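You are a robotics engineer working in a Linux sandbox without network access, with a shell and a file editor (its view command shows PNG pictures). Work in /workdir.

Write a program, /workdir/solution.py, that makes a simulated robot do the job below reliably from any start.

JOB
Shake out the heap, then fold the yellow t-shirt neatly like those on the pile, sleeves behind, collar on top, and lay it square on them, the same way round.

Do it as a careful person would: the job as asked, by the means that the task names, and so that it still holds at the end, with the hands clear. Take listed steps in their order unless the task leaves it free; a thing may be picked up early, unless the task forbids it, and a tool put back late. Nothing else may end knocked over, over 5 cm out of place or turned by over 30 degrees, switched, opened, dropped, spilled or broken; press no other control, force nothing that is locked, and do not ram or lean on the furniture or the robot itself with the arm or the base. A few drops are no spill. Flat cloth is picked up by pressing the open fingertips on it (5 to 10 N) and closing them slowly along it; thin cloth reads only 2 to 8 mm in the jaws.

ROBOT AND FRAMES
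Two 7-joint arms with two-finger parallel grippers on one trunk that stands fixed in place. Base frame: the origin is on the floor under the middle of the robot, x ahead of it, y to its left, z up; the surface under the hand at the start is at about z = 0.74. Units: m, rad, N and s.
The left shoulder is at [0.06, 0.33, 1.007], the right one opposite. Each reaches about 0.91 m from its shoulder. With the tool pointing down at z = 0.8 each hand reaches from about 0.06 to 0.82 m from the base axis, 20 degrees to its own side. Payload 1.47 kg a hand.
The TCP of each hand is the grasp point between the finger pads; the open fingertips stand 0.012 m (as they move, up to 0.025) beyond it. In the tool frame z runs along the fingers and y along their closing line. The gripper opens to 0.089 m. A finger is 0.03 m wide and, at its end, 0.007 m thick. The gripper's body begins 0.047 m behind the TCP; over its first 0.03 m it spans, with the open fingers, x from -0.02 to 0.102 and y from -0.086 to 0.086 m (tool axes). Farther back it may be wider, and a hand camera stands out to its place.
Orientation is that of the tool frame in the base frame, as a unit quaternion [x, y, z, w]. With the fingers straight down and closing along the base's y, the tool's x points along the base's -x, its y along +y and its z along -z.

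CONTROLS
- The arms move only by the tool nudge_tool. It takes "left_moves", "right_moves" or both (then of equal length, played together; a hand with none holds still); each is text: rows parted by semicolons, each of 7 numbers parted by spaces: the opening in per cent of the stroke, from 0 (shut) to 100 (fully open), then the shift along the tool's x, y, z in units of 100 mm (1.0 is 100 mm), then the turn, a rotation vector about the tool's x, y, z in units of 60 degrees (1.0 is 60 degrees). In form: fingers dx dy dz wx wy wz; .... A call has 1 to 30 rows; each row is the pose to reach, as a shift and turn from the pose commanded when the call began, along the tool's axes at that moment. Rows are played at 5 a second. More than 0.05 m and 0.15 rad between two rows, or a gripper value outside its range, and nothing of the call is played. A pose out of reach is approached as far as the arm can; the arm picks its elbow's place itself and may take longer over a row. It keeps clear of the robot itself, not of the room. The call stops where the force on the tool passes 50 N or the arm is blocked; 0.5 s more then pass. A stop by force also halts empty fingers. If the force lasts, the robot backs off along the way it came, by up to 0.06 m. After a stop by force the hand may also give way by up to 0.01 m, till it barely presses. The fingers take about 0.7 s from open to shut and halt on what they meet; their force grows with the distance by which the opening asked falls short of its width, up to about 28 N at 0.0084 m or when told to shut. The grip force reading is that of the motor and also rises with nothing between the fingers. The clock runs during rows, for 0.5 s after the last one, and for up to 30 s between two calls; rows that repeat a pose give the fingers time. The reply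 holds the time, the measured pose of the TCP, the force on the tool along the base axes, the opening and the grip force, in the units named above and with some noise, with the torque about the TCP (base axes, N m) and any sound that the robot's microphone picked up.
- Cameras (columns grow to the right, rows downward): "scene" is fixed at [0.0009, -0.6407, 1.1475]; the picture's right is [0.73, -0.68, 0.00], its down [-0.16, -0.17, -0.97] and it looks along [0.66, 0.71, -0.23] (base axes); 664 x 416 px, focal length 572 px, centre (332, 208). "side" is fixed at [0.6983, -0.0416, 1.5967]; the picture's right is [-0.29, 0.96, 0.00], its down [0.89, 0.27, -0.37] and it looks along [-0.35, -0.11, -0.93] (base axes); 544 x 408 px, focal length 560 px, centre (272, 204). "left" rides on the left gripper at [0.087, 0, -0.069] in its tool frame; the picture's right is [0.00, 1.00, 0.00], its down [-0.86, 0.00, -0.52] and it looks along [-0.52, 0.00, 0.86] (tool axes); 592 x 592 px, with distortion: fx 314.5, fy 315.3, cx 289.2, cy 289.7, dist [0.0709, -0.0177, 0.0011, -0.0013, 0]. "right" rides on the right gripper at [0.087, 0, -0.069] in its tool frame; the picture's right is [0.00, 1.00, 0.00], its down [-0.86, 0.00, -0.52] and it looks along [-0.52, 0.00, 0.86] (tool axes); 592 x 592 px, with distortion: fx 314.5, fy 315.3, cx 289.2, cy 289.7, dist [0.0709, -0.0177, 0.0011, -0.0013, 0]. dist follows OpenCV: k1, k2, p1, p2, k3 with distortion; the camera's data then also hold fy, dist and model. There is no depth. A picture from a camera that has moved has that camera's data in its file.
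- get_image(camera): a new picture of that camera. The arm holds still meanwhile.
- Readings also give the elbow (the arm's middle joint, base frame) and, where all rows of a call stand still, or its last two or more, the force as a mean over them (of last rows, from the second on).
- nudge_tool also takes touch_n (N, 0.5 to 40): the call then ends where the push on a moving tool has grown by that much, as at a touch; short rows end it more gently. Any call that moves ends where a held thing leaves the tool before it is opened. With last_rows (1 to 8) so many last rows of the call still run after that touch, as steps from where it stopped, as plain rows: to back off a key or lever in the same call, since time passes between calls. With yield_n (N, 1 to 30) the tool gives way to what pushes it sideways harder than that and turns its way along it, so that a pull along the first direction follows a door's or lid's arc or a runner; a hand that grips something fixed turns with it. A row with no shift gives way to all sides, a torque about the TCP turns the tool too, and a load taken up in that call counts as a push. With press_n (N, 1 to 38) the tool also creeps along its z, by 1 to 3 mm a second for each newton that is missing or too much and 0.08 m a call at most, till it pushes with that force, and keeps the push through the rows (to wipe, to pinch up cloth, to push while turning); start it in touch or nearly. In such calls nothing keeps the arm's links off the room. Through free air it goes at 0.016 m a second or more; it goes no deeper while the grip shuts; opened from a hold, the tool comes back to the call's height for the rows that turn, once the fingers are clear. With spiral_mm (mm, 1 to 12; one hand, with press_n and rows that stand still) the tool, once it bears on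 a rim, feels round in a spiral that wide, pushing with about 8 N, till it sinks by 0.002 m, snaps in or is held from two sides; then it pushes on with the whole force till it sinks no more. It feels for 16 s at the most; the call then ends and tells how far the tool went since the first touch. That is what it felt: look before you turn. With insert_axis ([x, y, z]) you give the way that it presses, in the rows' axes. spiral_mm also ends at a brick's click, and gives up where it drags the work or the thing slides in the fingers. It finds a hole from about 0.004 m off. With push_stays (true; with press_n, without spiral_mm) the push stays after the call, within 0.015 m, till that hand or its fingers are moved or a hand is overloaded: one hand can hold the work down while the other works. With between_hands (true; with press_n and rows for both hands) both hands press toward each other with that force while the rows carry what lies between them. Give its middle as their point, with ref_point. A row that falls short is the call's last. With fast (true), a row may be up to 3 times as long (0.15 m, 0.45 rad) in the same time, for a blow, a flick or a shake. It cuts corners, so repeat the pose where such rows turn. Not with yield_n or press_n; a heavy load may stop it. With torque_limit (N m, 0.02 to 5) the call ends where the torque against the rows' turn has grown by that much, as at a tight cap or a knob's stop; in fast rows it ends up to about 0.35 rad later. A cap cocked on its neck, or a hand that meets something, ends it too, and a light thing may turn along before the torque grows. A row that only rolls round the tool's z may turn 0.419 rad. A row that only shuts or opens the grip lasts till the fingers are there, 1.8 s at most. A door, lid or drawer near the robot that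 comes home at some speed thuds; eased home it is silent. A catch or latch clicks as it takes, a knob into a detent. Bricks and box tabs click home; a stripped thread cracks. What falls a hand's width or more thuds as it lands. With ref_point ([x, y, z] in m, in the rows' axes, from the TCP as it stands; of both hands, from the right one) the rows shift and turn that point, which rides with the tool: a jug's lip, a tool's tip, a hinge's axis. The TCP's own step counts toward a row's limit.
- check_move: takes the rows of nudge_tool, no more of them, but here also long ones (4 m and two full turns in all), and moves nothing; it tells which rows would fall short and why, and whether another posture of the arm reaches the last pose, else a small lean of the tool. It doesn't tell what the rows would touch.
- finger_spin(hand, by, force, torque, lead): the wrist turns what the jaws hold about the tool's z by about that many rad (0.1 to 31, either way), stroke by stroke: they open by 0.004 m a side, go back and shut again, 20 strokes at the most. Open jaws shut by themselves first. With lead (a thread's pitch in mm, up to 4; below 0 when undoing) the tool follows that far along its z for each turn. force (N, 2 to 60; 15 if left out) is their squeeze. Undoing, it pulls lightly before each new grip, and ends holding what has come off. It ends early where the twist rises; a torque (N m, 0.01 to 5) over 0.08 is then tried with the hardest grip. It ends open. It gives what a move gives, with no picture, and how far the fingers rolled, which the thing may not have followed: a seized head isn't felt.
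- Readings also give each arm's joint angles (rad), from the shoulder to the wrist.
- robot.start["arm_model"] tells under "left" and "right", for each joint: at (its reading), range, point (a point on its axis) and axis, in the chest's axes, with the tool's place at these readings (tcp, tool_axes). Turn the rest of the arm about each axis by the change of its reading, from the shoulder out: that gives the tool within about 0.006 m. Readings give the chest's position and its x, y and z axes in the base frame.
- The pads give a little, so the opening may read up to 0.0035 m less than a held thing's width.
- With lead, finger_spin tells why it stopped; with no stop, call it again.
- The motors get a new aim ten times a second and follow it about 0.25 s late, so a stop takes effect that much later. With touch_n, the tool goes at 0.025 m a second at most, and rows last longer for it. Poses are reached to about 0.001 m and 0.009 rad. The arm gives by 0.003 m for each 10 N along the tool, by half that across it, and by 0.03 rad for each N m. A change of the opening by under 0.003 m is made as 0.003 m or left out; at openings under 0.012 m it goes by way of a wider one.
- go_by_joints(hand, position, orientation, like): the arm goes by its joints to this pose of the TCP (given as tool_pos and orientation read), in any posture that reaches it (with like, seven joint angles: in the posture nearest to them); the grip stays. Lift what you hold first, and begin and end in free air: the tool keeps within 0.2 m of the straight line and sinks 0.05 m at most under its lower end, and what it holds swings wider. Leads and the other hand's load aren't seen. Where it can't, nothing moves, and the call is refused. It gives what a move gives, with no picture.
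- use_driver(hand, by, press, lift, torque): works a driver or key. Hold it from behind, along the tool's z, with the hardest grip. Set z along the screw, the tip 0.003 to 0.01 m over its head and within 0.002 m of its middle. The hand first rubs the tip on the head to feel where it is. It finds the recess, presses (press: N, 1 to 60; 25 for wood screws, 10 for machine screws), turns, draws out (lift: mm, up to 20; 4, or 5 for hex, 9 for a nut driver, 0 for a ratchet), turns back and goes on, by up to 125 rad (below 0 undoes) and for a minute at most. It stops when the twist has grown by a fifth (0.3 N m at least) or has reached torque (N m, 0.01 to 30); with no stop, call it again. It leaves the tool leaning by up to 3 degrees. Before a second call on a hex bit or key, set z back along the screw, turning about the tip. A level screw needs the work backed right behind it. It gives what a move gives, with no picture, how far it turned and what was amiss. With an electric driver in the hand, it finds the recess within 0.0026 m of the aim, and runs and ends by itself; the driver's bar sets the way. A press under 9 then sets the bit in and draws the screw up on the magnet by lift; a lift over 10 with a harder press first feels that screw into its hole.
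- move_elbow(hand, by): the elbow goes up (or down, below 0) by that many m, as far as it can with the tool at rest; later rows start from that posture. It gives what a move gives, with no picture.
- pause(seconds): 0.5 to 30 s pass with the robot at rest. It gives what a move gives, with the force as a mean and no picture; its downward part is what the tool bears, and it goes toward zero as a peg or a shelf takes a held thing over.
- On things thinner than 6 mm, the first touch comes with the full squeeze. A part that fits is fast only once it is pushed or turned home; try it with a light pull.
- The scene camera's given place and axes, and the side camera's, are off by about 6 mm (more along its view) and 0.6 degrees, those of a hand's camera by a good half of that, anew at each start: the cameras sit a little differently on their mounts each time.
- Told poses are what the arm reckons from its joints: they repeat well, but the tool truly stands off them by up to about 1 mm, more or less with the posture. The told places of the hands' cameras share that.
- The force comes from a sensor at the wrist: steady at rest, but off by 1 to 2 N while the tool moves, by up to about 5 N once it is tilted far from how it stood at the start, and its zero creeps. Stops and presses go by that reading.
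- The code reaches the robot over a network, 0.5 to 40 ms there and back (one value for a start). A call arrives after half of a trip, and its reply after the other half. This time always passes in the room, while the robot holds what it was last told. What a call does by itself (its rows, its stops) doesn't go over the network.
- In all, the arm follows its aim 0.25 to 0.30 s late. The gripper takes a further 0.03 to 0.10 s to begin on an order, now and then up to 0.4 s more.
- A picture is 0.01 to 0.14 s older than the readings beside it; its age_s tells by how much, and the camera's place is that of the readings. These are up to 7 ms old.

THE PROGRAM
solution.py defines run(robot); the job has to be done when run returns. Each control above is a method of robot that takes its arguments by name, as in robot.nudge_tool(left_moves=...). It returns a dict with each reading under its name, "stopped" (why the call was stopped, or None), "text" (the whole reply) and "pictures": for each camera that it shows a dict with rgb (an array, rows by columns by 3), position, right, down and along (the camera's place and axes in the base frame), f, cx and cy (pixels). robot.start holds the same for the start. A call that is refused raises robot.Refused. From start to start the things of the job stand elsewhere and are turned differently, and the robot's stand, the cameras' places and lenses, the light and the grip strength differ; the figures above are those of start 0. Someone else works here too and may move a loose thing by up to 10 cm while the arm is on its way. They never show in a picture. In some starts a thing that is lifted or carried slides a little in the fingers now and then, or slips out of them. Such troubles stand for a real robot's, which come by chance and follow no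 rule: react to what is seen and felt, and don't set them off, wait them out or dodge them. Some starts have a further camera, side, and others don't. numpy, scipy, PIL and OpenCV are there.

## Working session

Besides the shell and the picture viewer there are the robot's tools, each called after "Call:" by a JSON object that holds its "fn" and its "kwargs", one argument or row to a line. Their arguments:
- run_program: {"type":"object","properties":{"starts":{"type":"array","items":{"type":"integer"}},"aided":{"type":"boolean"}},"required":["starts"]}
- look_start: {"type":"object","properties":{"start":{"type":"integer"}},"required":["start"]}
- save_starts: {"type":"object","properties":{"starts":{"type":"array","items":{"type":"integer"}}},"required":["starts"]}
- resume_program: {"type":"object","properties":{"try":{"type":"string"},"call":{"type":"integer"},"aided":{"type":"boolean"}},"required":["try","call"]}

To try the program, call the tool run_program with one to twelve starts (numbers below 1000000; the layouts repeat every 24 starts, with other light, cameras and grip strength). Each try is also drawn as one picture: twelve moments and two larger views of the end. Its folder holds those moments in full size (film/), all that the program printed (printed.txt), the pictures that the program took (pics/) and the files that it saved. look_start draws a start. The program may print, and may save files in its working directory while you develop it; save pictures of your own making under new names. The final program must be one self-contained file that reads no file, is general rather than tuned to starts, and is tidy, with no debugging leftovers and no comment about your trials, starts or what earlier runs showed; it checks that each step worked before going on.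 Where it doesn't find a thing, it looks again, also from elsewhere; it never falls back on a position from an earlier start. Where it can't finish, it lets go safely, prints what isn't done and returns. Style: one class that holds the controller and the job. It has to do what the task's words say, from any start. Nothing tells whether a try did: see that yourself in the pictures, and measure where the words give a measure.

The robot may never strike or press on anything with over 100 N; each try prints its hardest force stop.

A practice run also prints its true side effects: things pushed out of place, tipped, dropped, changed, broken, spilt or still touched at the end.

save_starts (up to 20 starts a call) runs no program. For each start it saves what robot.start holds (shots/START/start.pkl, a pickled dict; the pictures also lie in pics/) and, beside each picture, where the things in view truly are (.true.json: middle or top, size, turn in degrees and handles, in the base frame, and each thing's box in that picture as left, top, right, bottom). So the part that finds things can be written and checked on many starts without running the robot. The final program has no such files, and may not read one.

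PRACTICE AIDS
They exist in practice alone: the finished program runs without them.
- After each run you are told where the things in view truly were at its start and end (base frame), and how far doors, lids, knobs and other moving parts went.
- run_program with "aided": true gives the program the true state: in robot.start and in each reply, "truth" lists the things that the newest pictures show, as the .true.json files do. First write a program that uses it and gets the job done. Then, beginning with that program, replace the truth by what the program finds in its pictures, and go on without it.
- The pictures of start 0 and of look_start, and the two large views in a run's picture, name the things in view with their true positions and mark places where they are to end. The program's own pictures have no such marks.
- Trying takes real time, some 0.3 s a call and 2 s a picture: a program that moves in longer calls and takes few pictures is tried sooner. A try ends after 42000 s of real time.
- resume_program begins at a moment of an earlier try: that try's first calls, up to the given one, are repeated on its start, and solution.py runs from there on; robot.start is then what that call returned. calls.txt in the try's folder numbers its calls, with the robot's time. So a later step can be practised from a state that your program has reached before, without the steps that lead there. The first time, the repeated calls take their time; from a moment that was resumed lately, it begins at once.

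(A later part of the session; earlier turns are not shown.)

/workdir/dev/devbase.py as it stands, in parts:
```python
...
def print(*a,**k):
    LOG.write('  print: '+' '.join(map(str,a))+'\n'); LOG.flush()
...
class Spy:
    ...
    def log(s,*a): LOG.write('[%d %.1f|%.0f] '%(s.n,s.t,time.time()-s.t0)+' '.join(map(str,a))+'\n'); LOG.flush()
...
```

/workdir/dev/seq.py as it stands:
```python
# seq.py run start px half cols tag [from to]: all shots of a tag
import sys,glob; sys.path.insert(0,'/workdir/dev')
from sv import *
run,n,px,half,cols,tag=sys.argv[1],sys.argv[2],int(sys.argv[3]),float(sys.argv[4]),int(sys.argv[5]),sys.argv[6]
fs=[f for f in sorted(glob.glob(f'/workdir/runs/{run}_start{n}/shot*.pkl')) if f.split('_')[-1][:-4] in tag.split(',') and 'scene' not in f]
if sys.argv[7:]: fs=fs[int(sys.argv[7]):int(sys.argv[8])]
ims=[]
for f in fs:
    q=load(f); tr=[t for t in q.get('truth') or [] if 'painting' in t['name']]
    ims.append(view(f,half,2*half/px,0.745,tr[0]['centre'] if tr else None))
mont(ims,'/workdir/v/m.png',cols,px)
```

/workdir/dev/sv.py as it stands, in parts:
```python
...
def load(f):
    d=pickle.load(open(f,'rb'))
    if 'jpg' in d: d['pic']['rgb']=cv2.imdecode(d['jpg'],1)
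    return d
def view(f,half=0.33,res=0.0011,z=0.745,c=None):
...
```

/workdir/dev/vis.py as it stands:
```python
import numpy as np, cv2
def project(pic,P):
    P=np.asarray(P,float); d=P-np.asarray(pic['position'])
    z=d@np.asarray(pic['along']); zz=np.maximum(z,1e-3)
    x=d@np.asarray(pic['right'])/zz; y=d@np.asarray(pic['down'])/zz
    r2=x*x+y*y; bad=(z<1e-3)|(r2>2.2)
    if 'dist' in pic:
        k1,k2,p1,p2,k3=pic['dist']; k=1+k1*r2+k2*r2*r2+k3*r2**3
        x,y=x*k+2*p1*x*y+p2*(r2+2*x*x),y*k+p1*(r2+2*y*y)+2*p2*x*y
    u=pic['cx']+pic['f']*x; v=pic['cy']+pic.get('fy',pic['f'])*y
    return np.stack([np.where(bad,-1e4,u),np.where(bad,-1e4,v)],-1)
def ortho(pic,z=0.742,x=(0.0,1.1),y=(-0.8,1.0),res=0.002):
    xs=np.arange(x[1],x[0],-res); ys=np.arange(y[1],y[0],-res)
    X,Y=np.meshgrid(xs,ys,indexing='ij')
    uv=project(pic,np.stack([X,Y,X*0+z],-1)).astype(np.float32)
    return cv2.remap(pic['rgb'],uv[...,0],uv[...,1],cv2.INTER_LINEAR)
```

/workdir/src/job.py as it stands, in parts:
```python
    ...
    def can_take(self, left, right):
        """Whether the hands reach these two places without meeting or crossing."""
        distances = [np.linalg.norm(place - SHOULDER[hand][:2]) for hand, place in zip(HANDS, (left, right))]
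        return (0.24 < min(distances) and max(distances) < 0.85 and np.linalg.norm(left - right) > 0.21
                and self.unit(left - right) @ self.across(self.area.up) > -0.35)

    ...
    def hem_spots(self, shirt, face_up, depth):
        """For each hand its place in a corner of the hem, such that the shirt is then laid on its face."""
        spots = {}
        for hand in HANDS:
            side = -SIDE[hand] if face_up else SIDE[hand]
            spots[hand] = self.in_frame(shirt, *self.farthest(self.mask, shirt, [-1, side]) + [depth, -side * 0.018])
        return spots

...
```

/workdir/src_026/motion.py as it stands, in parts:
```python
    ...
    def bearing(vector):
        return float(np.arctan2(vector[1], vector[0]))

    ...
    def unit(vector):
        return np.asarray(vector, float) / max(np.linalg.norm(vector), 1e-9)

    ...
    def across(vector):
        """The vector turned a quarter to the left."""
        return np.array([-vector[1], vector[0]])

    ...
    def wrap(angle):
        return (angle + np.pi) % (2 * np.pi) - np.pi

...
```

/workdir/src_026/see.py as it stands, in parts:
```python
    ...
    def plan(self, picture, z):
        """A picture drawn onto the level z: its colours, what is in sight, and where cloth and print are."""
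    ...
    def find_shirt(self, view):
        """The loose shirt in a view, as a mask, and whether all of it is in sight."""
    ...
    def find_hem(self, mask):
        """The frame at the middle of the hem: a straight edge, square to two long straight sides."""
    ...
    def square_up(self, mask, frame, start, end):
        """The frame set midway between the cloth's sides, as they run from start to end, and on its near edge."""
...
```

View /workdir/v/m.png

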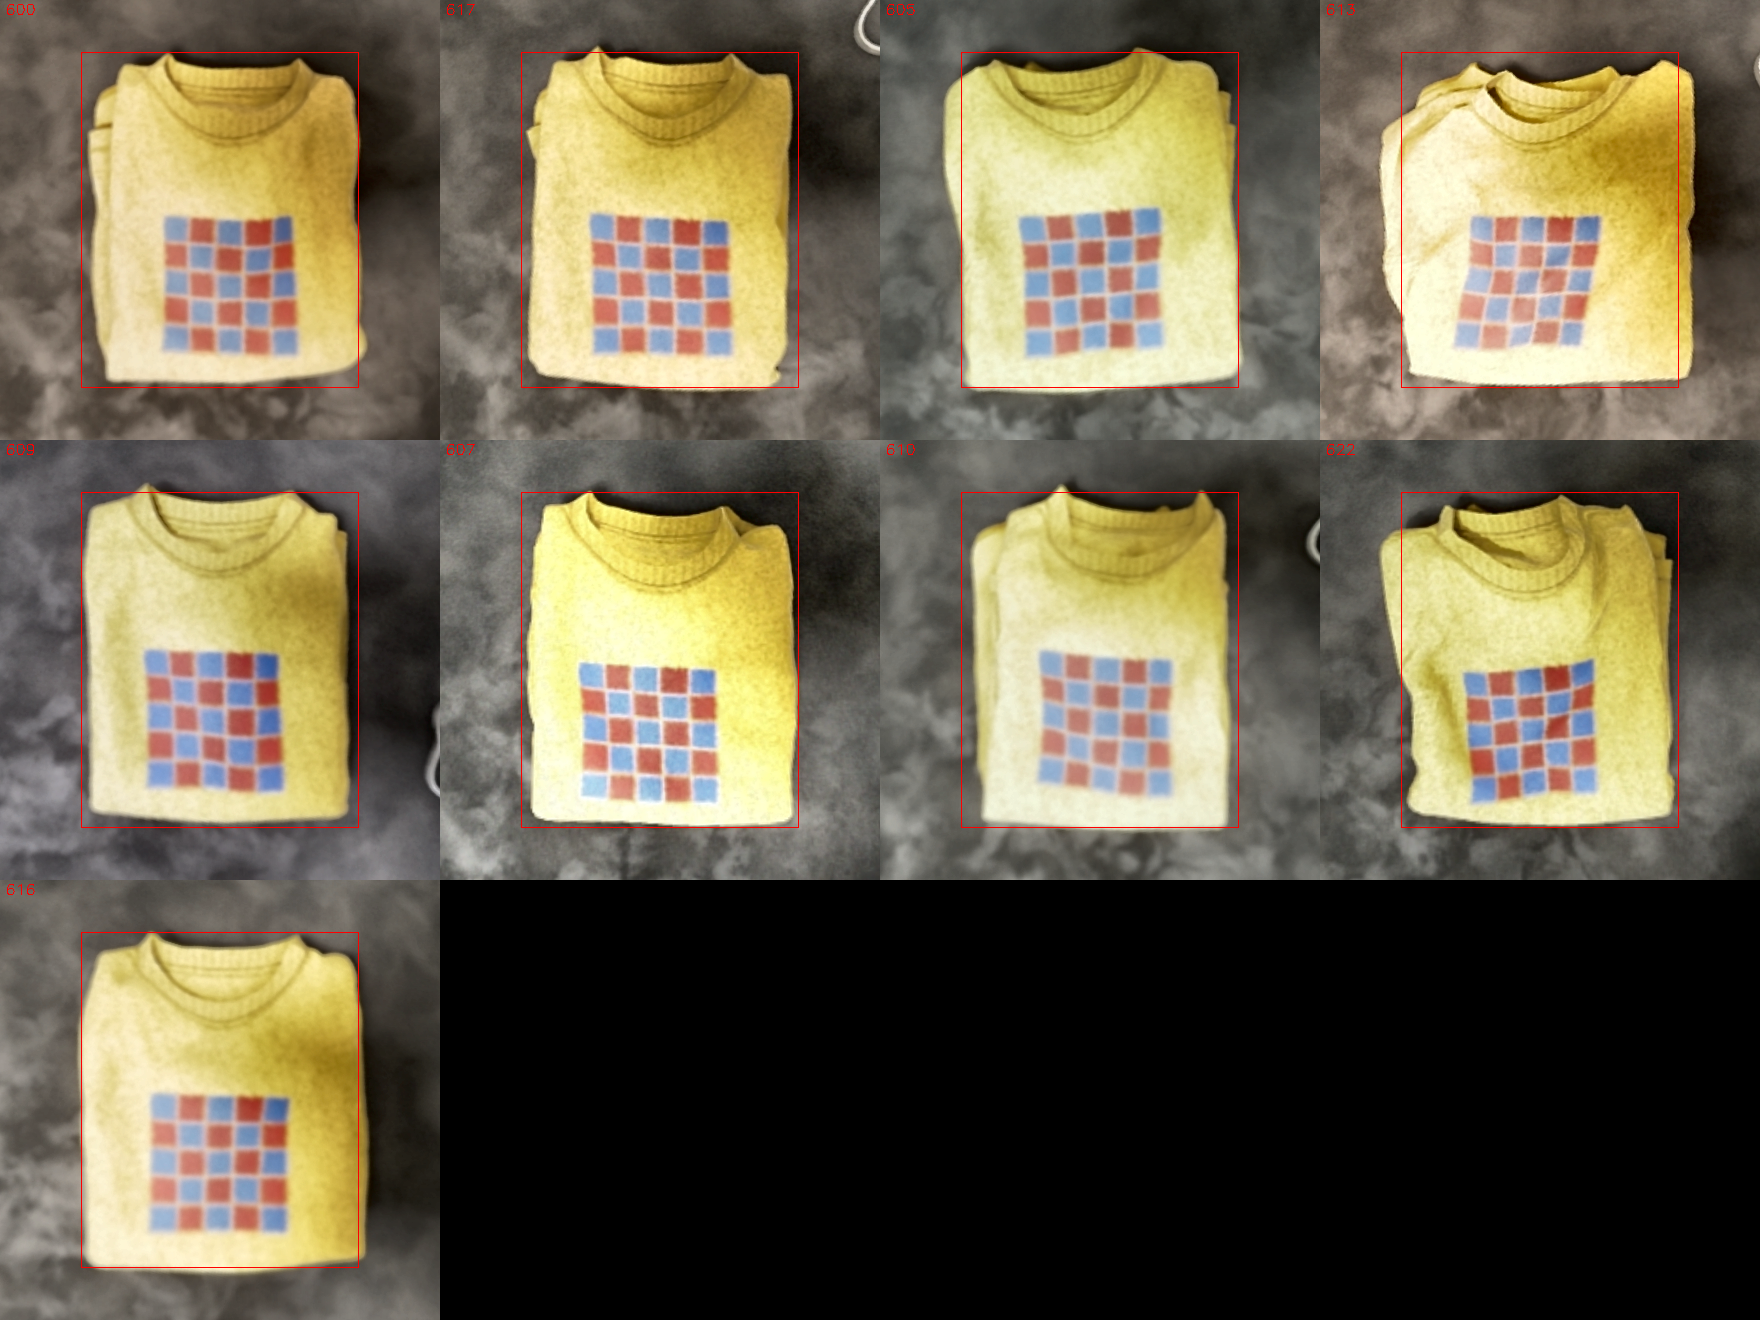

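```bash
cd /workdir && python3 dev/seq.py 032 608 300 0.36 6 lay && cp v/m.png v/s608.png; python3 dev/seq.py 032 602 300 0.36 6 lay,side,moved && cp v/m.png v/s602.png; python3 dev/seq.py 032 619 300 0.36 6 lay,side,moved && cp v/m.png v/s619.png; cat dev/sv.py
```

```text
import sys,glob,pickle; sys.path.insert(0,'/workdir/dev')
from vis import *; from mont import mont
def load(f):
    d=pickle.load(open(f,'rb'))
    if 'jpg' in d: d['pic']['rgb']=cv2.imdecode(d['jpg'],1)
    return d
def view(f,half=0.33,res=0.0011,z=0.745,c=None):
    d=load(f); t=[t for t in d.get('truth') or [] if 'painting' in t['name']]
    if c is None:
        if t: c=t[0]['centre']
        else:
            p=d['pic']; a=np.array(p['along'])-0.28*np.array(p['down']); c=np.array(p['position'])+a*(z-p['position'][2])/a[2]
    o=ortho(d['pic'],z,(c[0]-half,c[0]+half),(c[1]-half,c[1]+half),res)[:,:,::-1].copy()
    if t:
        for i,p in enumerate(t[0]['own_corners']+[t[0]['neck']]):
            cv2.circle(o,(int((c[1]+half-p[1])/res),int((c[0]+half-p[0])/res)),2,(255,0,0),-1)
    cv2.putText(o,f.split('/')[-2].replace('start','')+' '+f.split('/')[-1][5:-4],(5,14),0,0.45,(0,0,255),1)
    return o
if __name__=='__main__':
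    mont([view(f,float(sys.argv[3]),float(sys.argv[3])*2/int(sys.argv[2])) for f in sys.argv[4:]],'/workdir/v/m.png',int(sys.argv[1]),int(sys.argv[2]))
```

View /workdir/v/s608.png

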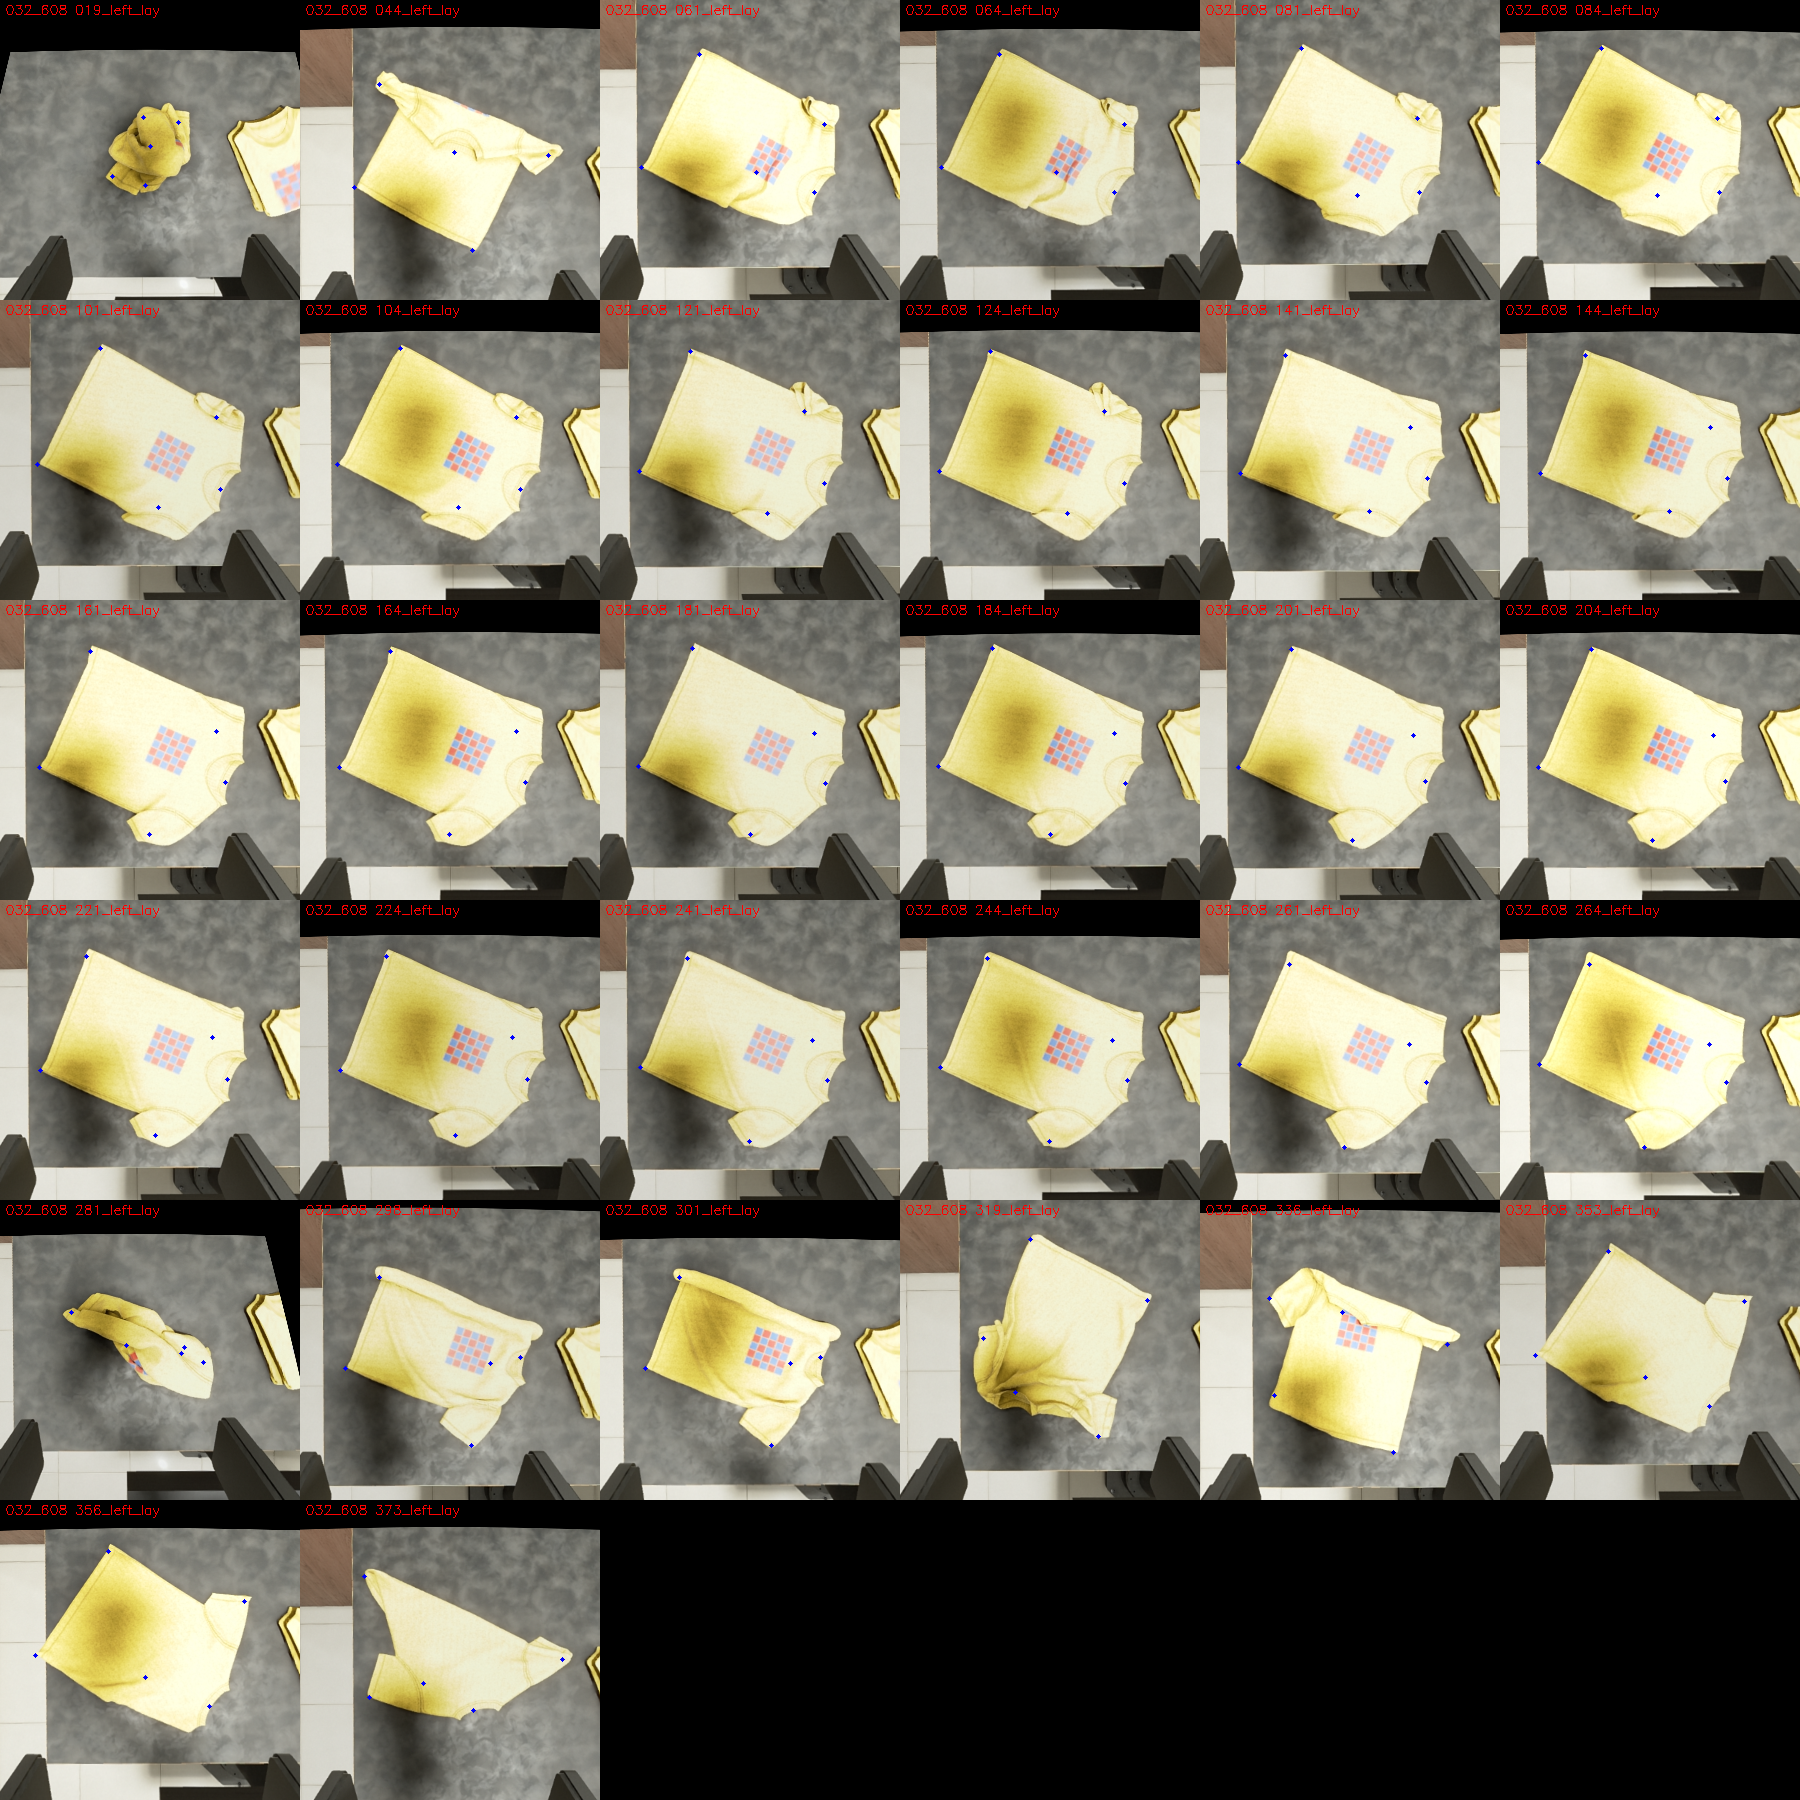

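```bash
cd /workdir && cat > dev/why.py <<'F'
# why.py run start: the decisions of spread at each 'lay' shot
import sys,glob,re; sys.path.insert(0,'/workdir/dev')
from sv import load
import numpy as np
from numpy import array
from types import SimpleNamespace as namespace
src=''.join(open('/workdir/src/%s.py'%n).read() for n in('head','motion','see','job')); G={}; exec(src,G); S=G['ShirtFolder']
def state(d):
    l=[l for l in open(d+'/log.txt') if 'print: 0.' in l][0]
    a,b=map(float,l.split()[1:3]); ns=re.findall(r'namespace\(.*?\]\)\)(?= namespace|$)',l.strip())
    s=S.__new__(S); s.near_edge,s.left_edge=a,b; s.pile,s.area=eval(ns[0]),eval(ns[1]); s.pile_top=0.782; return s
if __name__=='__main__':
  for n in sys.argv[2:]:
    d=f'/workdir/runs/{sys.argv[1]}_start{n}'; s=state(d); print(n,s.area,s.left_edge)
    for f in sorted(glob.glob(d+'/shot*_lay.pkl')):
        p={k:(np.array(v) if isinstance(v,list) else v) for k,v in load(f)['pic'].items()}
        s.view=s.plan(p,0.745); s.mask,whole=s.find_shirt(s.view); hem=s.find_hem(s.mask)
        if hem is None: print(f[-18:-12],whole,'no hem'); continue
        sh=s.square_up(s.mask,hem,0.04,0.14); pa=(s.view.printed&s.mask).sum()*4e-6; sp=s.hem_spots(sh,pa>0.004,0.022)
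        print(f[-18:-12],whole,'up %.2f print %.4f len %.2f'%(s.wrap(s.bearing(sh.up)-s.bearing(s.area.up)),pa,sh.length),*['%s d=%.2f'%(np.round(sp[h],2),np.linalg.norm(sp[h]-G['SHOULDER'][h][:2])) for h in sp],'dot %.2f'%(s.unit(sp['left']-sp['right'])@s.across(s.area.up)),s.can_take(*sp.values()))
F
python3 dev/why.py 032 608; python3 dev/why.py 024 200; python3 dev/why.py 023 176;python3 dev/why.py 021 128
```

```text
608 namespace(origin=array([0.364, 0.55 ]), up=array([ 0.92106099, -0.38941834])) 0.73
t_019_ True no hem
t_044_ True up -0.08 print 0.0001 len 0.32 [0.55 0.7 ] d=0.61 [0.42 0.44] d=0.85 dot 1.00 False
t_061_ False up -1.66 print 0.0074 len 0.42 [0.51 0.69] d=0.57 [0.76 0.56] d=1.13 dot 0.06 False
t_064_ True up -1.66 print 0.0075 len 0.42 [0.5  0.69] d=0.57 [0.76 0.56] d=1.13 dot 0.06 False
t_081_ False up -1.70 print 0.0086 len 0.43 [0.51 0.69] d=0.58 [0.76 0.56] d=1.13 dot 0.08 False
t_084_ True up -1.69 print 0.0084 len 0.43 [0.51 0.69] d=0.58 [0.76 0.56] d=1.13 dot 0.08 False
t_101_ False up -1.67 print 0.0086 len 0.44 [0.51 0.68] d=0.57 [0.76 0.55] d=1.12 dot 0.08 False
t_104_ True up -1.66 print 0.0085 len 0.43 [0.51 0.68] d=0.57 [0.76 0.55] d=1.13 dot 0.07 False
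t_121_ False up -1.59 print 0.0087 len 0.44 [0.49 0.68] d=0.55 [0.76 0.57] d=1.14 dot -0.01 False
t_124_ True up -1.58 print 0.0085 len 0.44 [0.49 0.68] d=0.56 [0.75 0.57] d=1.14 dot -0.02 False
t_141_ False up -1.55 print 0.0088 len 0.44 [0.5  0.67] d=0.56 [0.77 0.57] d=1.15 dot -0.05 False
t_144_ True up -1.54 print 0.0086 len 0.44 [0.5  0.67] d=0.55 [0.77 0.58] d=1.15 dot -0.06 False
t_161_ False up -1.62 print 0.0087 len 0.44 [0.5  0.67] d=0.56 [0.76 0.56] d=1.13 dot 0.00 False
t_164_ True up -1.62 print 0.0084 len 0.44 [0.5  0.67] d=0.56 [0.76 0.56] d=1.13 dot -0.01 False
t_181_ False up -1.64 print 0.0087 len 0.44 [0.51 0.67] d=0.56 [0.77 0.55] d=1.13 dot 0.02 False
t_184_ True up -1.63 print 0.0085 len 0.44 [0.51 0.67] d=0.56 [0.77 0.55] d=1.13 dot 0.01 False
t_201_ False up -1.62 print 0.0087 len 0.44 [0.51 0.67] d=0.56 [0.77 0.56] d=1.14 dot 0.00 False
t_204_ True up -1.60 print 0.0084 len 0.44 [0.51 0.67] d=0.56 [0.76 0.56] d=1.14 dot 0.01 False
t_221_ False up -1.61 print 0.0088 len 0.44 [0.5  0.67] d=0.56 [0.76 0.57] d=1.14 dot -0.03 False
t_224_ True up -1.61 print 0.0086 len 0.44 [0.5  0.67] d=0.56 [0.76 0.57] d=1.14 dot -0.03 False
t_241_ False up -1.62 print 0.0088 len 0.44 [0.51 0.67] d=0.56 [0.76 0.57] d=1.14 dot -0.02 False
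t_244_ True up -1.61 print 0.0086 len 0.44 [0.51 0.67] d=0.56 [0.75 0.57] d=1.14 dot -0.02 False
t_261_ False up -1.63 print 0.0089 len 0.44 [0.52 0.68] d=0.58 [0.77 0.57] d=1.15 dot 0.01 False
t_264_ True up -1.62 print 0.0086 len 0.44 [0.52 0.68] d=0.58 [0.76 0.58] d=1.15 dot -0.01 False
t_281_ True no hem
t_298_ False up 1.26 print 0.0087 len 0.44 [0.64 0.23] d=0.58 [0.38 0.37] d=0.77 dot -0.11 True
t_301_ True up 1.25 print 0.0084 len 0.44 [0.63 0.24] d=0.57 [0.38 0.38] d=0.78 dot -0.12 True
t_319_ True up 3.14 print 0.0000 len 0.41 [0.66 0.3 ] d=0.61 [0.8  0.55] d=1.15 dot -1.00 False
t_336_ True up 0.13 print 0.0064 len 0.37 [0.37 0.4 ] d=0.32 [0.47 0.67] d=1.08 dot -1.00 False
t_353_ False no hem
t_356_ True no hem
t_373_ True no hem
200 namespace(origin=array([0.342, 0.546]), up=array([ 0.93937271, -0.34289781])) 0.736
t_019_ True no hem
t_034_ True no hem
t_057_ True up -2.93 print 0.0083 len 0.33 [0.71 0.55] d=0.69 [0.63 0.31] d=0.86 dot 1.00 False
t_074_ True up -0.00 print 0.0057 len 0.34 [0.35 0.43] d=0.31 [0.5  0.68] d=1.10 dot -0.98 False
t_091_ False up 2.89 print 0.0057 len 0.33 [0.73 0.57] d=0.71 [0.62 0.27] d=0.82 dot 1.00 True
t_094_ True up 3.05 print 0.0058 len 0.33 [0.73 0.58] d=0.71 [0.62 0.27] d=0.82 dot 1.00 True
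t_111_ False up 1.38 print 0.0000 len 0.43 [0.32 0.39] d=0.26 [0.55 0.24] d=0.75 dot 0.23 True
t_114_ True up 1.37 print 0.0000 len 0.44 [0.32 0.39] d=0.26 [0.55 0.23] d=0.74 dot 0.24 True
t_206_ False no hem
t_209_ True no hem
t_225_ True no hem
t_242_ True up -1.15 print 0.0000 len 0.40 [0.74 0.64] d=0.75 [0.49 0.53] d=0.96 dot 0.69 False
t_259_ True no hem
t_276_ True no hem
t_293_ True up -0.02 print 0.0000 len 0.33 [0.46 0.68] d=0.53 [0.38 0.42] d=0.81 dot 1.00 True
t_310_ True up -0.03 print 0.0000 len 0.43 [0.42 0.66] d=0.49 [0.32 0.41] d=0.78 dot 1.00 True
176 namespace(origin=array([0.35 , 0.556]), up=array([ 0.93937271, -0.34289781])) 0.736
t_019_ True no hem
t_043_ True up -0.11 print 0.0000 len 0.32 [0.51 0.69] d=0.57 [0.38 0.43] d=0.83 dot 0.99 True
t_060_ True up 0.02 print 0.0000 len 0.44 [0.43 0.68] d=0.51 [0.34 0.41] d=0.79 dot 1.00 True
128 namespace(origin=array([0.352, 0.55 ]), up=array([ 0.93937271, -0.34289781])) 0.74
t_019_ True no hem
t_044_ True up -0.10 print 0.0000 len 0.32 [0.52 0.7 ] d=0.59 [0.39 0.44] d=0.84 dot 1.00 True
t_062_ True up 0.03 print 0.0000 len 0.44 [0.43 0.67] d=0.50 [0.34 0.41] d=0.79 dot 1.00 True
```

```bash
cd /workdir && python3 dev/why.py 032 600 617 605 613 602 609 619 607 610 622 616
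```

```text
600 namespace(origin=array([0.328, 0.062]), up=array([ 1.00000000e+00, -1.11022302e-16])) 0.332
t_019_ True no hem
t_042_ True up -0.03 print 0.0015 len 0.29 [0.44 0.19] d=0.41 [ 0.44 -0.09] d=0.45 dot 1.00 True
t_059_ True up 0.01 print 0.0000 len 0.44 [0.35 0.19] d=0.32 [ 0.36 -0.09] d=0.39 dot 1.00 True
t_187_ True no hem
t_204_ True no hem
t_220_ True no hem
t_237_ True up -1.34 print 0.0000 len 0.42 [0.67 0.28] d=0.61 [0.44 0.17] d=0.63 dot 0.41 True
t_254_ True up -0.03 print 0.0000 len 0.44 [0.36 0.19] d=0.33 [ 0.35 -0.06] d=0.40 dot 1.00 True
t_270_ True up 1.55 print 0.0000 len 0.36 [ 0.34 -0.08] d=0.50 [ 0.67 -0.12] d=0.65 dot 0.12 True
t_287_ True up 0.07 print 0.0000 len 0.43 [0.35 0.19] d=0.32 [ 0.35 -0.08] d=0.39 dot 1.00 True
617 namespace(origin=array([0.328, 0.094]), up=array([ 1.00000000e+00, -1.11022302e-16])) 0.384
t_019_ True no hem
t_042_ True up -0.03 print 0.0014 len 0.30 [0.44 0.22] d=0.40 [ 0.44 -0.06] d=0.46 dot 1.00 True
t_059_ True up 0.01 print 0.0000 len 0.44 [0.34 0.23] d=0.30 [ 0.36 -0.05] d=0.41 dot 1.00 True
t_186_ True no hem
t_203_ True no hem
t_219_ True no hem
t_235_ True up -3.12 print 0.0000 len 0.29 [ 0.7  -0.02] d=0.73 [0.66 0.25] d=0.84 dot -0.99 False
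t_252_ True up 0.41 print 0.0000 len 0.24 [0.43 0.21] d=0.39 [ 0.6  -0.05] d=0.60 dot 0.85 True
t_268_ False up -1.61 print 0.0010 len 0.32 [0.61 0.15] d=0.58 [0.35 0.24] d=0.64 dot -0.32 True
t_270_ True up -1.62 print 0.0010 len 0.32 [0.61 0.15] d=0.58 [0.35 0.26] d=0.66 dot -0.39 False
t_287_ True up -1.36 print 0.0030 len 0.42 [0.69 0.33] d=0.63 [0.47 0.14] d=0.63 dot 0.64 True
t_304_ True up -0.11 print 0.0080 len 0.43 [ 0.36 -0.04] d=0.48 [0.36 0.24] d=0.64 dot -1.00 False
t_320_ True up -1.75 print 0.0000 len 0.43 [0.67 0.27] d=0.61 [0.42 0.33] d=0.76 dot -0.26 True
t_337_ True up 0.09 print 0.0000 len 0.44 [0.35 0.23] d=0.30 [ 0.37 -0.03] d=0.43 dot 1.00 True
605 namespace(origin=array([0.31 , 0.208]), up=array([ 0.98006658, -0.19866933])) 0.488
t_019_ True no hem
t_042_ True up -0.05 print 0.0017 len 0.30 [0.46 0.36] d=0.40 [0.4  0.09] d=0.54 dot 1.00 True
t_059_ True up 0.02 print 0.0000 len 0.45 [0.37 0.34] d=0.31 [0.31 0.06] d=0.47 dot 1.00 True
t_164_ True no hem
t_181_ True no hem
t_198_ True no hem
t_215_ True no hem
t_232_ True up -0.06 print 0.0000 len 0.33 [0.44 0.43] d=0.40 [0.38 0.17] d=0.59 dot 1.00 True
t_249_ True up -0.01 print 0.0000 len 0.45 [0.37 0.34] d=0.31 [0.31 0.07] d=0.47 dot 1.00 True
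613 namespace(origin=array([0.364, 0.036]), up=array([ 1.00000000e+00, -1.11022302e-16])) 0.336
t_019_ True no hem
t_042_ True up -0.01 print 0.0015 len 0.29 [0.48 0.15] d=0.46 [ 0.48 -0.13] d=0.47 dot 1.00 True
t_059_ True up -0.03 print 0.0000 len 0.43 [0.4  0.18] d=0.37 [ 0.39 -0.1 ] d=0.41 dot 1.00 True
t_142_ True no hem
t_159_ True no hem
t_177_ True no hem
t_194_ True up 1.49 print 0.0055 len 0.23 [ 0.72 -0.04] d=0.76 [ 0.44 -0.07] d=0.46 dot 0.10 True
t_211_ False up -1.45 print 0.0000 len 0.40 [0.67 0.19] d=0.63 [0.4  0.18] d=0.61 dot 0.04 True
t_214_ True up -1.48 print 0.0000 len 0.40 [0.67 0.19] d=0.63 [0.4  0.18] d=0.61 dot 0.04 True
t_230_ True up -0.01 print 0.0000 len 0.42 [0.39 0.17] d=0.37 [ 0.4 -0.1] d=0.41 dot 1.00 True
602 namespace(origin=array([0.32 , 0.476]), up=array([ 0.93937271, -0.34289781])) 0.6859999999999999
t_019_ True no hem
t_043_ True up -0.00 print 0.0000 len 0.29 [0.47 0.57] d=0.48 [0.38 0.31] d=0.71 dot 1.00 True
t_060_ True up 0.03 print 0.0000 len 0.44 [0.4 0.6] d=0.43 [0.3  0.33] d=0.71 dot 1.00 True
t_160_ True no hem
t_177_ True no hem
t_194_ True up -1.49 print 0.0000 len 0.39 [0.76 0.49] d=0.71 [0.49 0.51] d=0.95 dot 0.26 False
t_211_ True up -1.13 print 0.0000 len 0.40 [0.72 0.54] d=0.70 [0.45 0.52] d=0.93 dot 0.42 False
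t_228_ False no hem
t_231_ True up 1.79 print 0.0000 len 0.42 [0.33 0.25] d=0.28 [0.61 0.19] d=0.76 dot -0.15 True
t_248_ True up -0.01 print 0.0000 len 0.45 [0.4 0.6] d=0.44 [0.31 0.35] d=0.73 dot 1.00 True
t_265_ True up 0.02 print 0.0000 len 0.43 [0.4  0.59] d=0.42 [0.32 0.33] d=0.71 dot 1.00 True
609 namespace(origin=array([0.324, 0.108]), up=array([ 1.00000000e+00, -1.11022302e-16])) 0.388
t_019_ True no hem
t_038_ True no hem
t_061_ True no hem
t_078_ True no hem
t_095_ True up -0.04 print 0.0000 len 0.33 [0.41 0.27] d=0.36 [ 0.38 -0.02] d=0.45 dot 1.00 True
t_112_ True up 0.03 print 0.0000 len 0.44 [0.36 0.25] d=0.31 [ 0.37 -0.03] d=0.43 dot 1.00 True
619 namespace(origin=array([0.36 , 0.198]), up=array([ 1.00000000e+00, -1.11022302e-16])) 0.488
t_019_ True no hem
t_042_ True up -0.01 print 0.0014 len 0.29 [0.48 0.32] d=0.42 [0.48 0.04] d=0.56 dot 1.00 True
t_059_ True no hem
t_076_ True no hem
t_093_ True no hem
t_110_ True up -0.10 print 0.0000 len 0.34 [0.45 0.37] d=0.40 [0.41 0.08] d=0.54 dot 0.99 True
t_126_ True up 0.04 print 0.0000 len 0.44 [0.39 0.34] d=0.33 [0.41 0.06] d=0.52 dot 1.00 True
607 namespace(origin=array([0.322, 0.116]), up=array([ 1.00000000e+00, -1.11022302e-16])) 0.386
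t_019_ True no hem
t_040_ True no hem
t_063_ True no hem
t_080_ True up 0.16 print 0.0008 len 0.31 [0.42 0.2 ] d=0.38 [ 0.45 -0.07] d=0.47 dot 0.99 True
t_097_ True up 0.01 print 0.0000 len 0.44 [0.35 0.26] d=0.30 [ 0.36 -0.01] d=0.43 dot 1.00 True
610 namespace(origin=array([0.318, 0.424]), up=array([ 0.98877108, -0.14943813])) 0.674
t_019_ True no hem
t_042_ True up -0.05 print 0.0019 len 0.29 [0.46 0.53] d=0.45 [0.41 0.25] d=0.68 dot 1.00 True
t_059_ True no hem
t_076_ True no hem
t_093_ True up 0.06 print 0.0000 len 0.30 [0.42 0.52] d=0.40 [0.41 0.24] d=0.67 dot 0.99 True
t_110_ True up -0.02 print 0.0000 len 0.44 [0.37 0.55] d=0.38 [0.33 0.27] d=0.66 dot 1.00 True
622 namespace(origin=array([0.314, 0.076]), up=array([ 0.99875026, -0.04997917])) 0.42600000000000005
t_019_ True no hem
t_042_ True up -0.02 print 0.0022 len 0.29 [0.45 0.26] d=0.39 [ 0.43 -0.01] d=0.49 dot 1.00 True
t_058_ True up 0.01 print 0.0000 len 0.44 [0.36 0.21] d=0.32 [ 0.34 -0.07] d=0.39 dot 1.00 True
t_160_ True no hem
t_176_ True no hem
t_193_ True no hem
t_210_ True up -1.32 print 0.0000 len 0.43 [0.69 0.25] d=0.63 [0.41 0.25] d=0.68 dot 0.07 True
t_227_ True up 2.90 print 0.0000 len 0.43 [ 0.62 -0.1 ] d=0.70 [0.76 0.12] d=0.83 dot -0.86 False
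t_244_ True up 1.78 print 0.0076 len 0.42 [ 0.67 -0.08] d=0.74 [ 0.4  -0.13] d=0.40 dot 0.23 True
t_260_ False up -0.03 print 0.0000 len 0.44 [0.35 0.22] d=0.31 [ 0.34 -0.05] d=0.39 dot 1.00 True
t_263_ True up -0.02 print 0.0000 len 0.44 [0.35 0.22] d=0.31 [ 0.33 -0.05] d=0.39 dot 1.00 True
616 namespace(origin=array([0.328, 0.168]), up=array([ 1.00000000e+00, -1.11022302e-16])) 0.43800000000000006
t_019_ True no hem
t_042_ True up -0.01 print 0.0019 len 0.28 [0.45 0.28] d=0.39 [0.45 0.01] d=0.51 dot 1.00 True
t_058_ True no hem
t_075_ True up 0.03 print 0.0000 len 0.31 [0.41 0.29] d=0.35 [0.43 0.01] d=0.50 dot 1.00 True
t_092_ False up 0.00 print 0.0000 len 0.43 [0.36 0.31] d=0.30 [0.36 0.04] d=0.48 dot 1.00 True
t_095_ True up 0.00 print 0.0000 len 0.43 [0.36 0.31] d=0.30 [0.36 0.04] d=0.47 dot 1.00 True
```

```bash
cd /workdir && python3 dev/seq.py 032 602 300 0.3 6 lay,side,moved -11 99 && cp v/m.png v/s602.png; python3 dev/seq.py 032 619 300 0.3 6 lay,side,moved -8 99 && python3 -c "
import cv2,numpy as np
cv2.imwrite('v/s2.png',np.vstack([cv2.imread('v/s602.png'),cv2.imread('v/m.png')]))"; awk '/print: shoulders/{f=1} f' runs/032_start619/log.txt | grep -E "print|press_n|>>" | cut -c1-250 | head -50
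```

```text
  print: shoulders namespace(origin=array([0.35002032, 0.02223685]), up=array([0.99152511, 0.12991515]), half=np.float64(0.085), length=np.float64(0.43500000000000005))
  print: sgrip left 0 spot [0.397 0.050] lean -0.25 turn 0.30 dist 0.71 
  print: sgrip right 0 spot [0.398 -0.050] lean 0.46 turn -0.75 dist 0.78 
[202 402.0|6008]   . nudge 4 {'press_n': 7} L[0.760 0.140 0.771] F[0.3, -0.8, 0.2] g0.0548/0 q(0.1 1.1 0.2 0.9 0.1 1.0 2.2) R[0.767 -0.000 0.775] F[0.1, -0.4, 0.6] g0.0548/0 q(0.3 1.2 0.2 0.9 0.2 0.8 2.2)
[203 403.3|6044]   . nudge 4 {'press_n': 7} L[0.762 0.139 0.767] F[-0.6, 1.8, 5.1] g0.0552/1 q(0.1 1.1 0.2 0.9 0.1 1.0 2.2) R[0.769 0.003 0.769] F[-1.3, -1.2, 5.1] g0.0552/1 q(0.3 1.2 0.2 0.9 0.2 0.8 2.2)
[204 406.4|6134]   . nudge 12 {'press_n': 7} L[0.740 0.127 0.771] F[1.4, 0.7, 7.2] g0.0040/28 q(0.1 1.0 0.2 1.1 0.1 0.9 2.2) R[0.750 0.017 0.772] F[1.7, -1.3, 5.9] g0.0004/1 q(0.3 1.1 0.2 1.0 0.2 0.7 2.2)
  print: sgrip right 1 spot [0.393 -0.050] lean 0.43 turn -0.75 dist 0.77 
[209 413.3|6324]   . nudge 4 {'press_n': 7} R[0.762 -0.001 0.767] F[-0.7, -0.7, 2.6] g0.0604/0 q(0.3 1.2 0.2 0.9 0.2 0.8 2.3)
[210 414.6|6378]   . nudge 4 {'press_n': 7} R[0.764 -0.001 0.767] F[-1.6, -2.5, 5.8] g0.0608/2 q(0.3 1.2 0.2 0.9 0.2 0.8 2.3)
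[211 417.8|6507]   . nudge 13 {'press_n': 7} R[0.743 0.014 0.769] F[2.1, -3.0, 6.0] g0.0000/23 q(0.3 1.1 0.2 1.0 0.2 0.7 2.3)
  print: sgrip right 2 spot [0.388 -0.050] lean 0.43 turn -0.75 dist 0.77 
[216 425.7|6754]   . nudge 4 {'press_n': 7} R[0.759 -0.002 0.768] F[0.3, 0.0, 0.8] g0.0648/0 q(0.3 1.2 0.1 0.9 0.3 0.8 2.2)
[217 427.1|6790]   . nudge 4 {'press_n': 7} R[0.762 -0.001 0.766] F[-0.8, -2.2, 5.3] g0.0656/2 q(0.3 1.2 0.1 0.9 0.3 0.8 2.2)
[218 430.4|6876]   . nudge 14 {'press_n': 7} R[0.739 0.015 0.769] F[2.4, -2.4, 5.7] g0.0000/21 q(0.3 1.1 0.1 1.1 0.3 0.7 2.2)
  print: shoulders namespace(origin=array([0.35025655, 0.02051121]), up=array([0.99017386, 0.13984178]), half=np.float64(0.083), length=np.float64(0.43400000000000005))
  print: sgrip left 0 spot [0.393 0.050] lean -0.22 turn 0.30 dist 0.70 
  print: sgrip right 0 spot [0.389 -0.050] lean 0.43 turn -0.75 dist 0.77 
[230 454.4|7080]   . nudge 4 {'press_n': 7} L[0.756 0.142 0.772] F[0.3, -0.6, -0.3] g0.0548/0 q(0.1 1.1 0.1 0.9 0.1 1.1 2.1) R[0.759 0.002 0.775] F[0.1, 0.0, 0.5] g0.0544/0 q(0.3 1.2 0.2 0.9 0.2 0.8 2.3)
[231 455.8|7103]   . nudge 4 {'press_n': 7} L[0.758 0.141 0.767] F[0.0, 0.9, 4.6] g0.0552/1 q(0.1 1.1 0.1 0.9 0.1 1.1 2.2) R[0.762 0.006 0.768] F[-0.8, -1.6, 5.4] g0.0548/1 q(0.3 1.2 0.2 0.9 0.2 0.8 2.3)
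[232 459.2|7181]   . nudge 12 {'press_n': 7} L[0.737 0.129 0.770] F[1.4, 0.5, 6.2] g0.0044/28 q(0.1 1.0 0.1 1.1 0.1 1.0 2.2) R[0.743 0.021 0.771] F[0.8, -1.9, 6.0] g0.0008/0 q(0.3 1.1 0.2 1.0 0.2 0.7 2.3)
  print: sgrip right 1 spot [0.384 -0.050] lean 0.40 turn -0.75 dist 0.76 
[237 466.8|7396]   . nudge 4 {'press_n': 7} R[0.754 0.000 0.767] F[0.1, -0.4, 1.7] g0.0604/1 q(0.3 1.2 0.2 0.9 0.2 0.8 2.3)
[238 468.1|7436]   . nudge 4 {'press_n': 7} R[0.757 0.001 0.766] F[-0.5, -2.8, 5.3] g0.0608/1 q(0.3 1.2 0.2 0.9 0.2 0.8 2.3)
[239 471.3|7511]   . nudge 13 {'press_n': 7} R[0.736 0.015 0.769] F[2.9, -2.4, 5.7] g0.0000/22 q(0.3 1.1 0.2 1.1 0.2 0.7 2.3)
  print: sgrip right 2 spot [0.379 -0.050] lean 0.37 turn -0.75 dist 0.76 
[244 477.6|7673]   . nudge 4 {'press_n': 7} R[0.750 0.000 0.767] F[0.4, -0.3, 0.5] g0.0648/0 q(0.3 1.2 0.1 0.9 0.2 0.9 2.3)
[245 479.0|7707]   . nudge 4 {'press_n': 7} R[0.752 0.002 0.766] F[-0.5, -2.7, 4.8] g0.0656/1 q(0.3 1.2 0.1 0.9 0.2 0.9 2.3)
[246 482.8|7805]   . nudge 14 {'press_n': 7} R[0.731 0.017 0.769] F[2.2, -3.6, 6.9] g0.0012/1 q(0.3 1.1 0.1 1.0 0.2 0.8 2.3)
  print: This round failed: the shoulders would not be taken.
  print: Not done: dev limit.
  print: {'left': np.complex128(0.0025633098580042156+0.0028983643523586987j), 'right': np.complex128(0.0038105598255272007+0.0024827022178447672j)} namespace(centre=array([ 0.74005101, -0.19112578]), up=array([ 0.99610585, -0.0881654 ]), width=np.fl
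```

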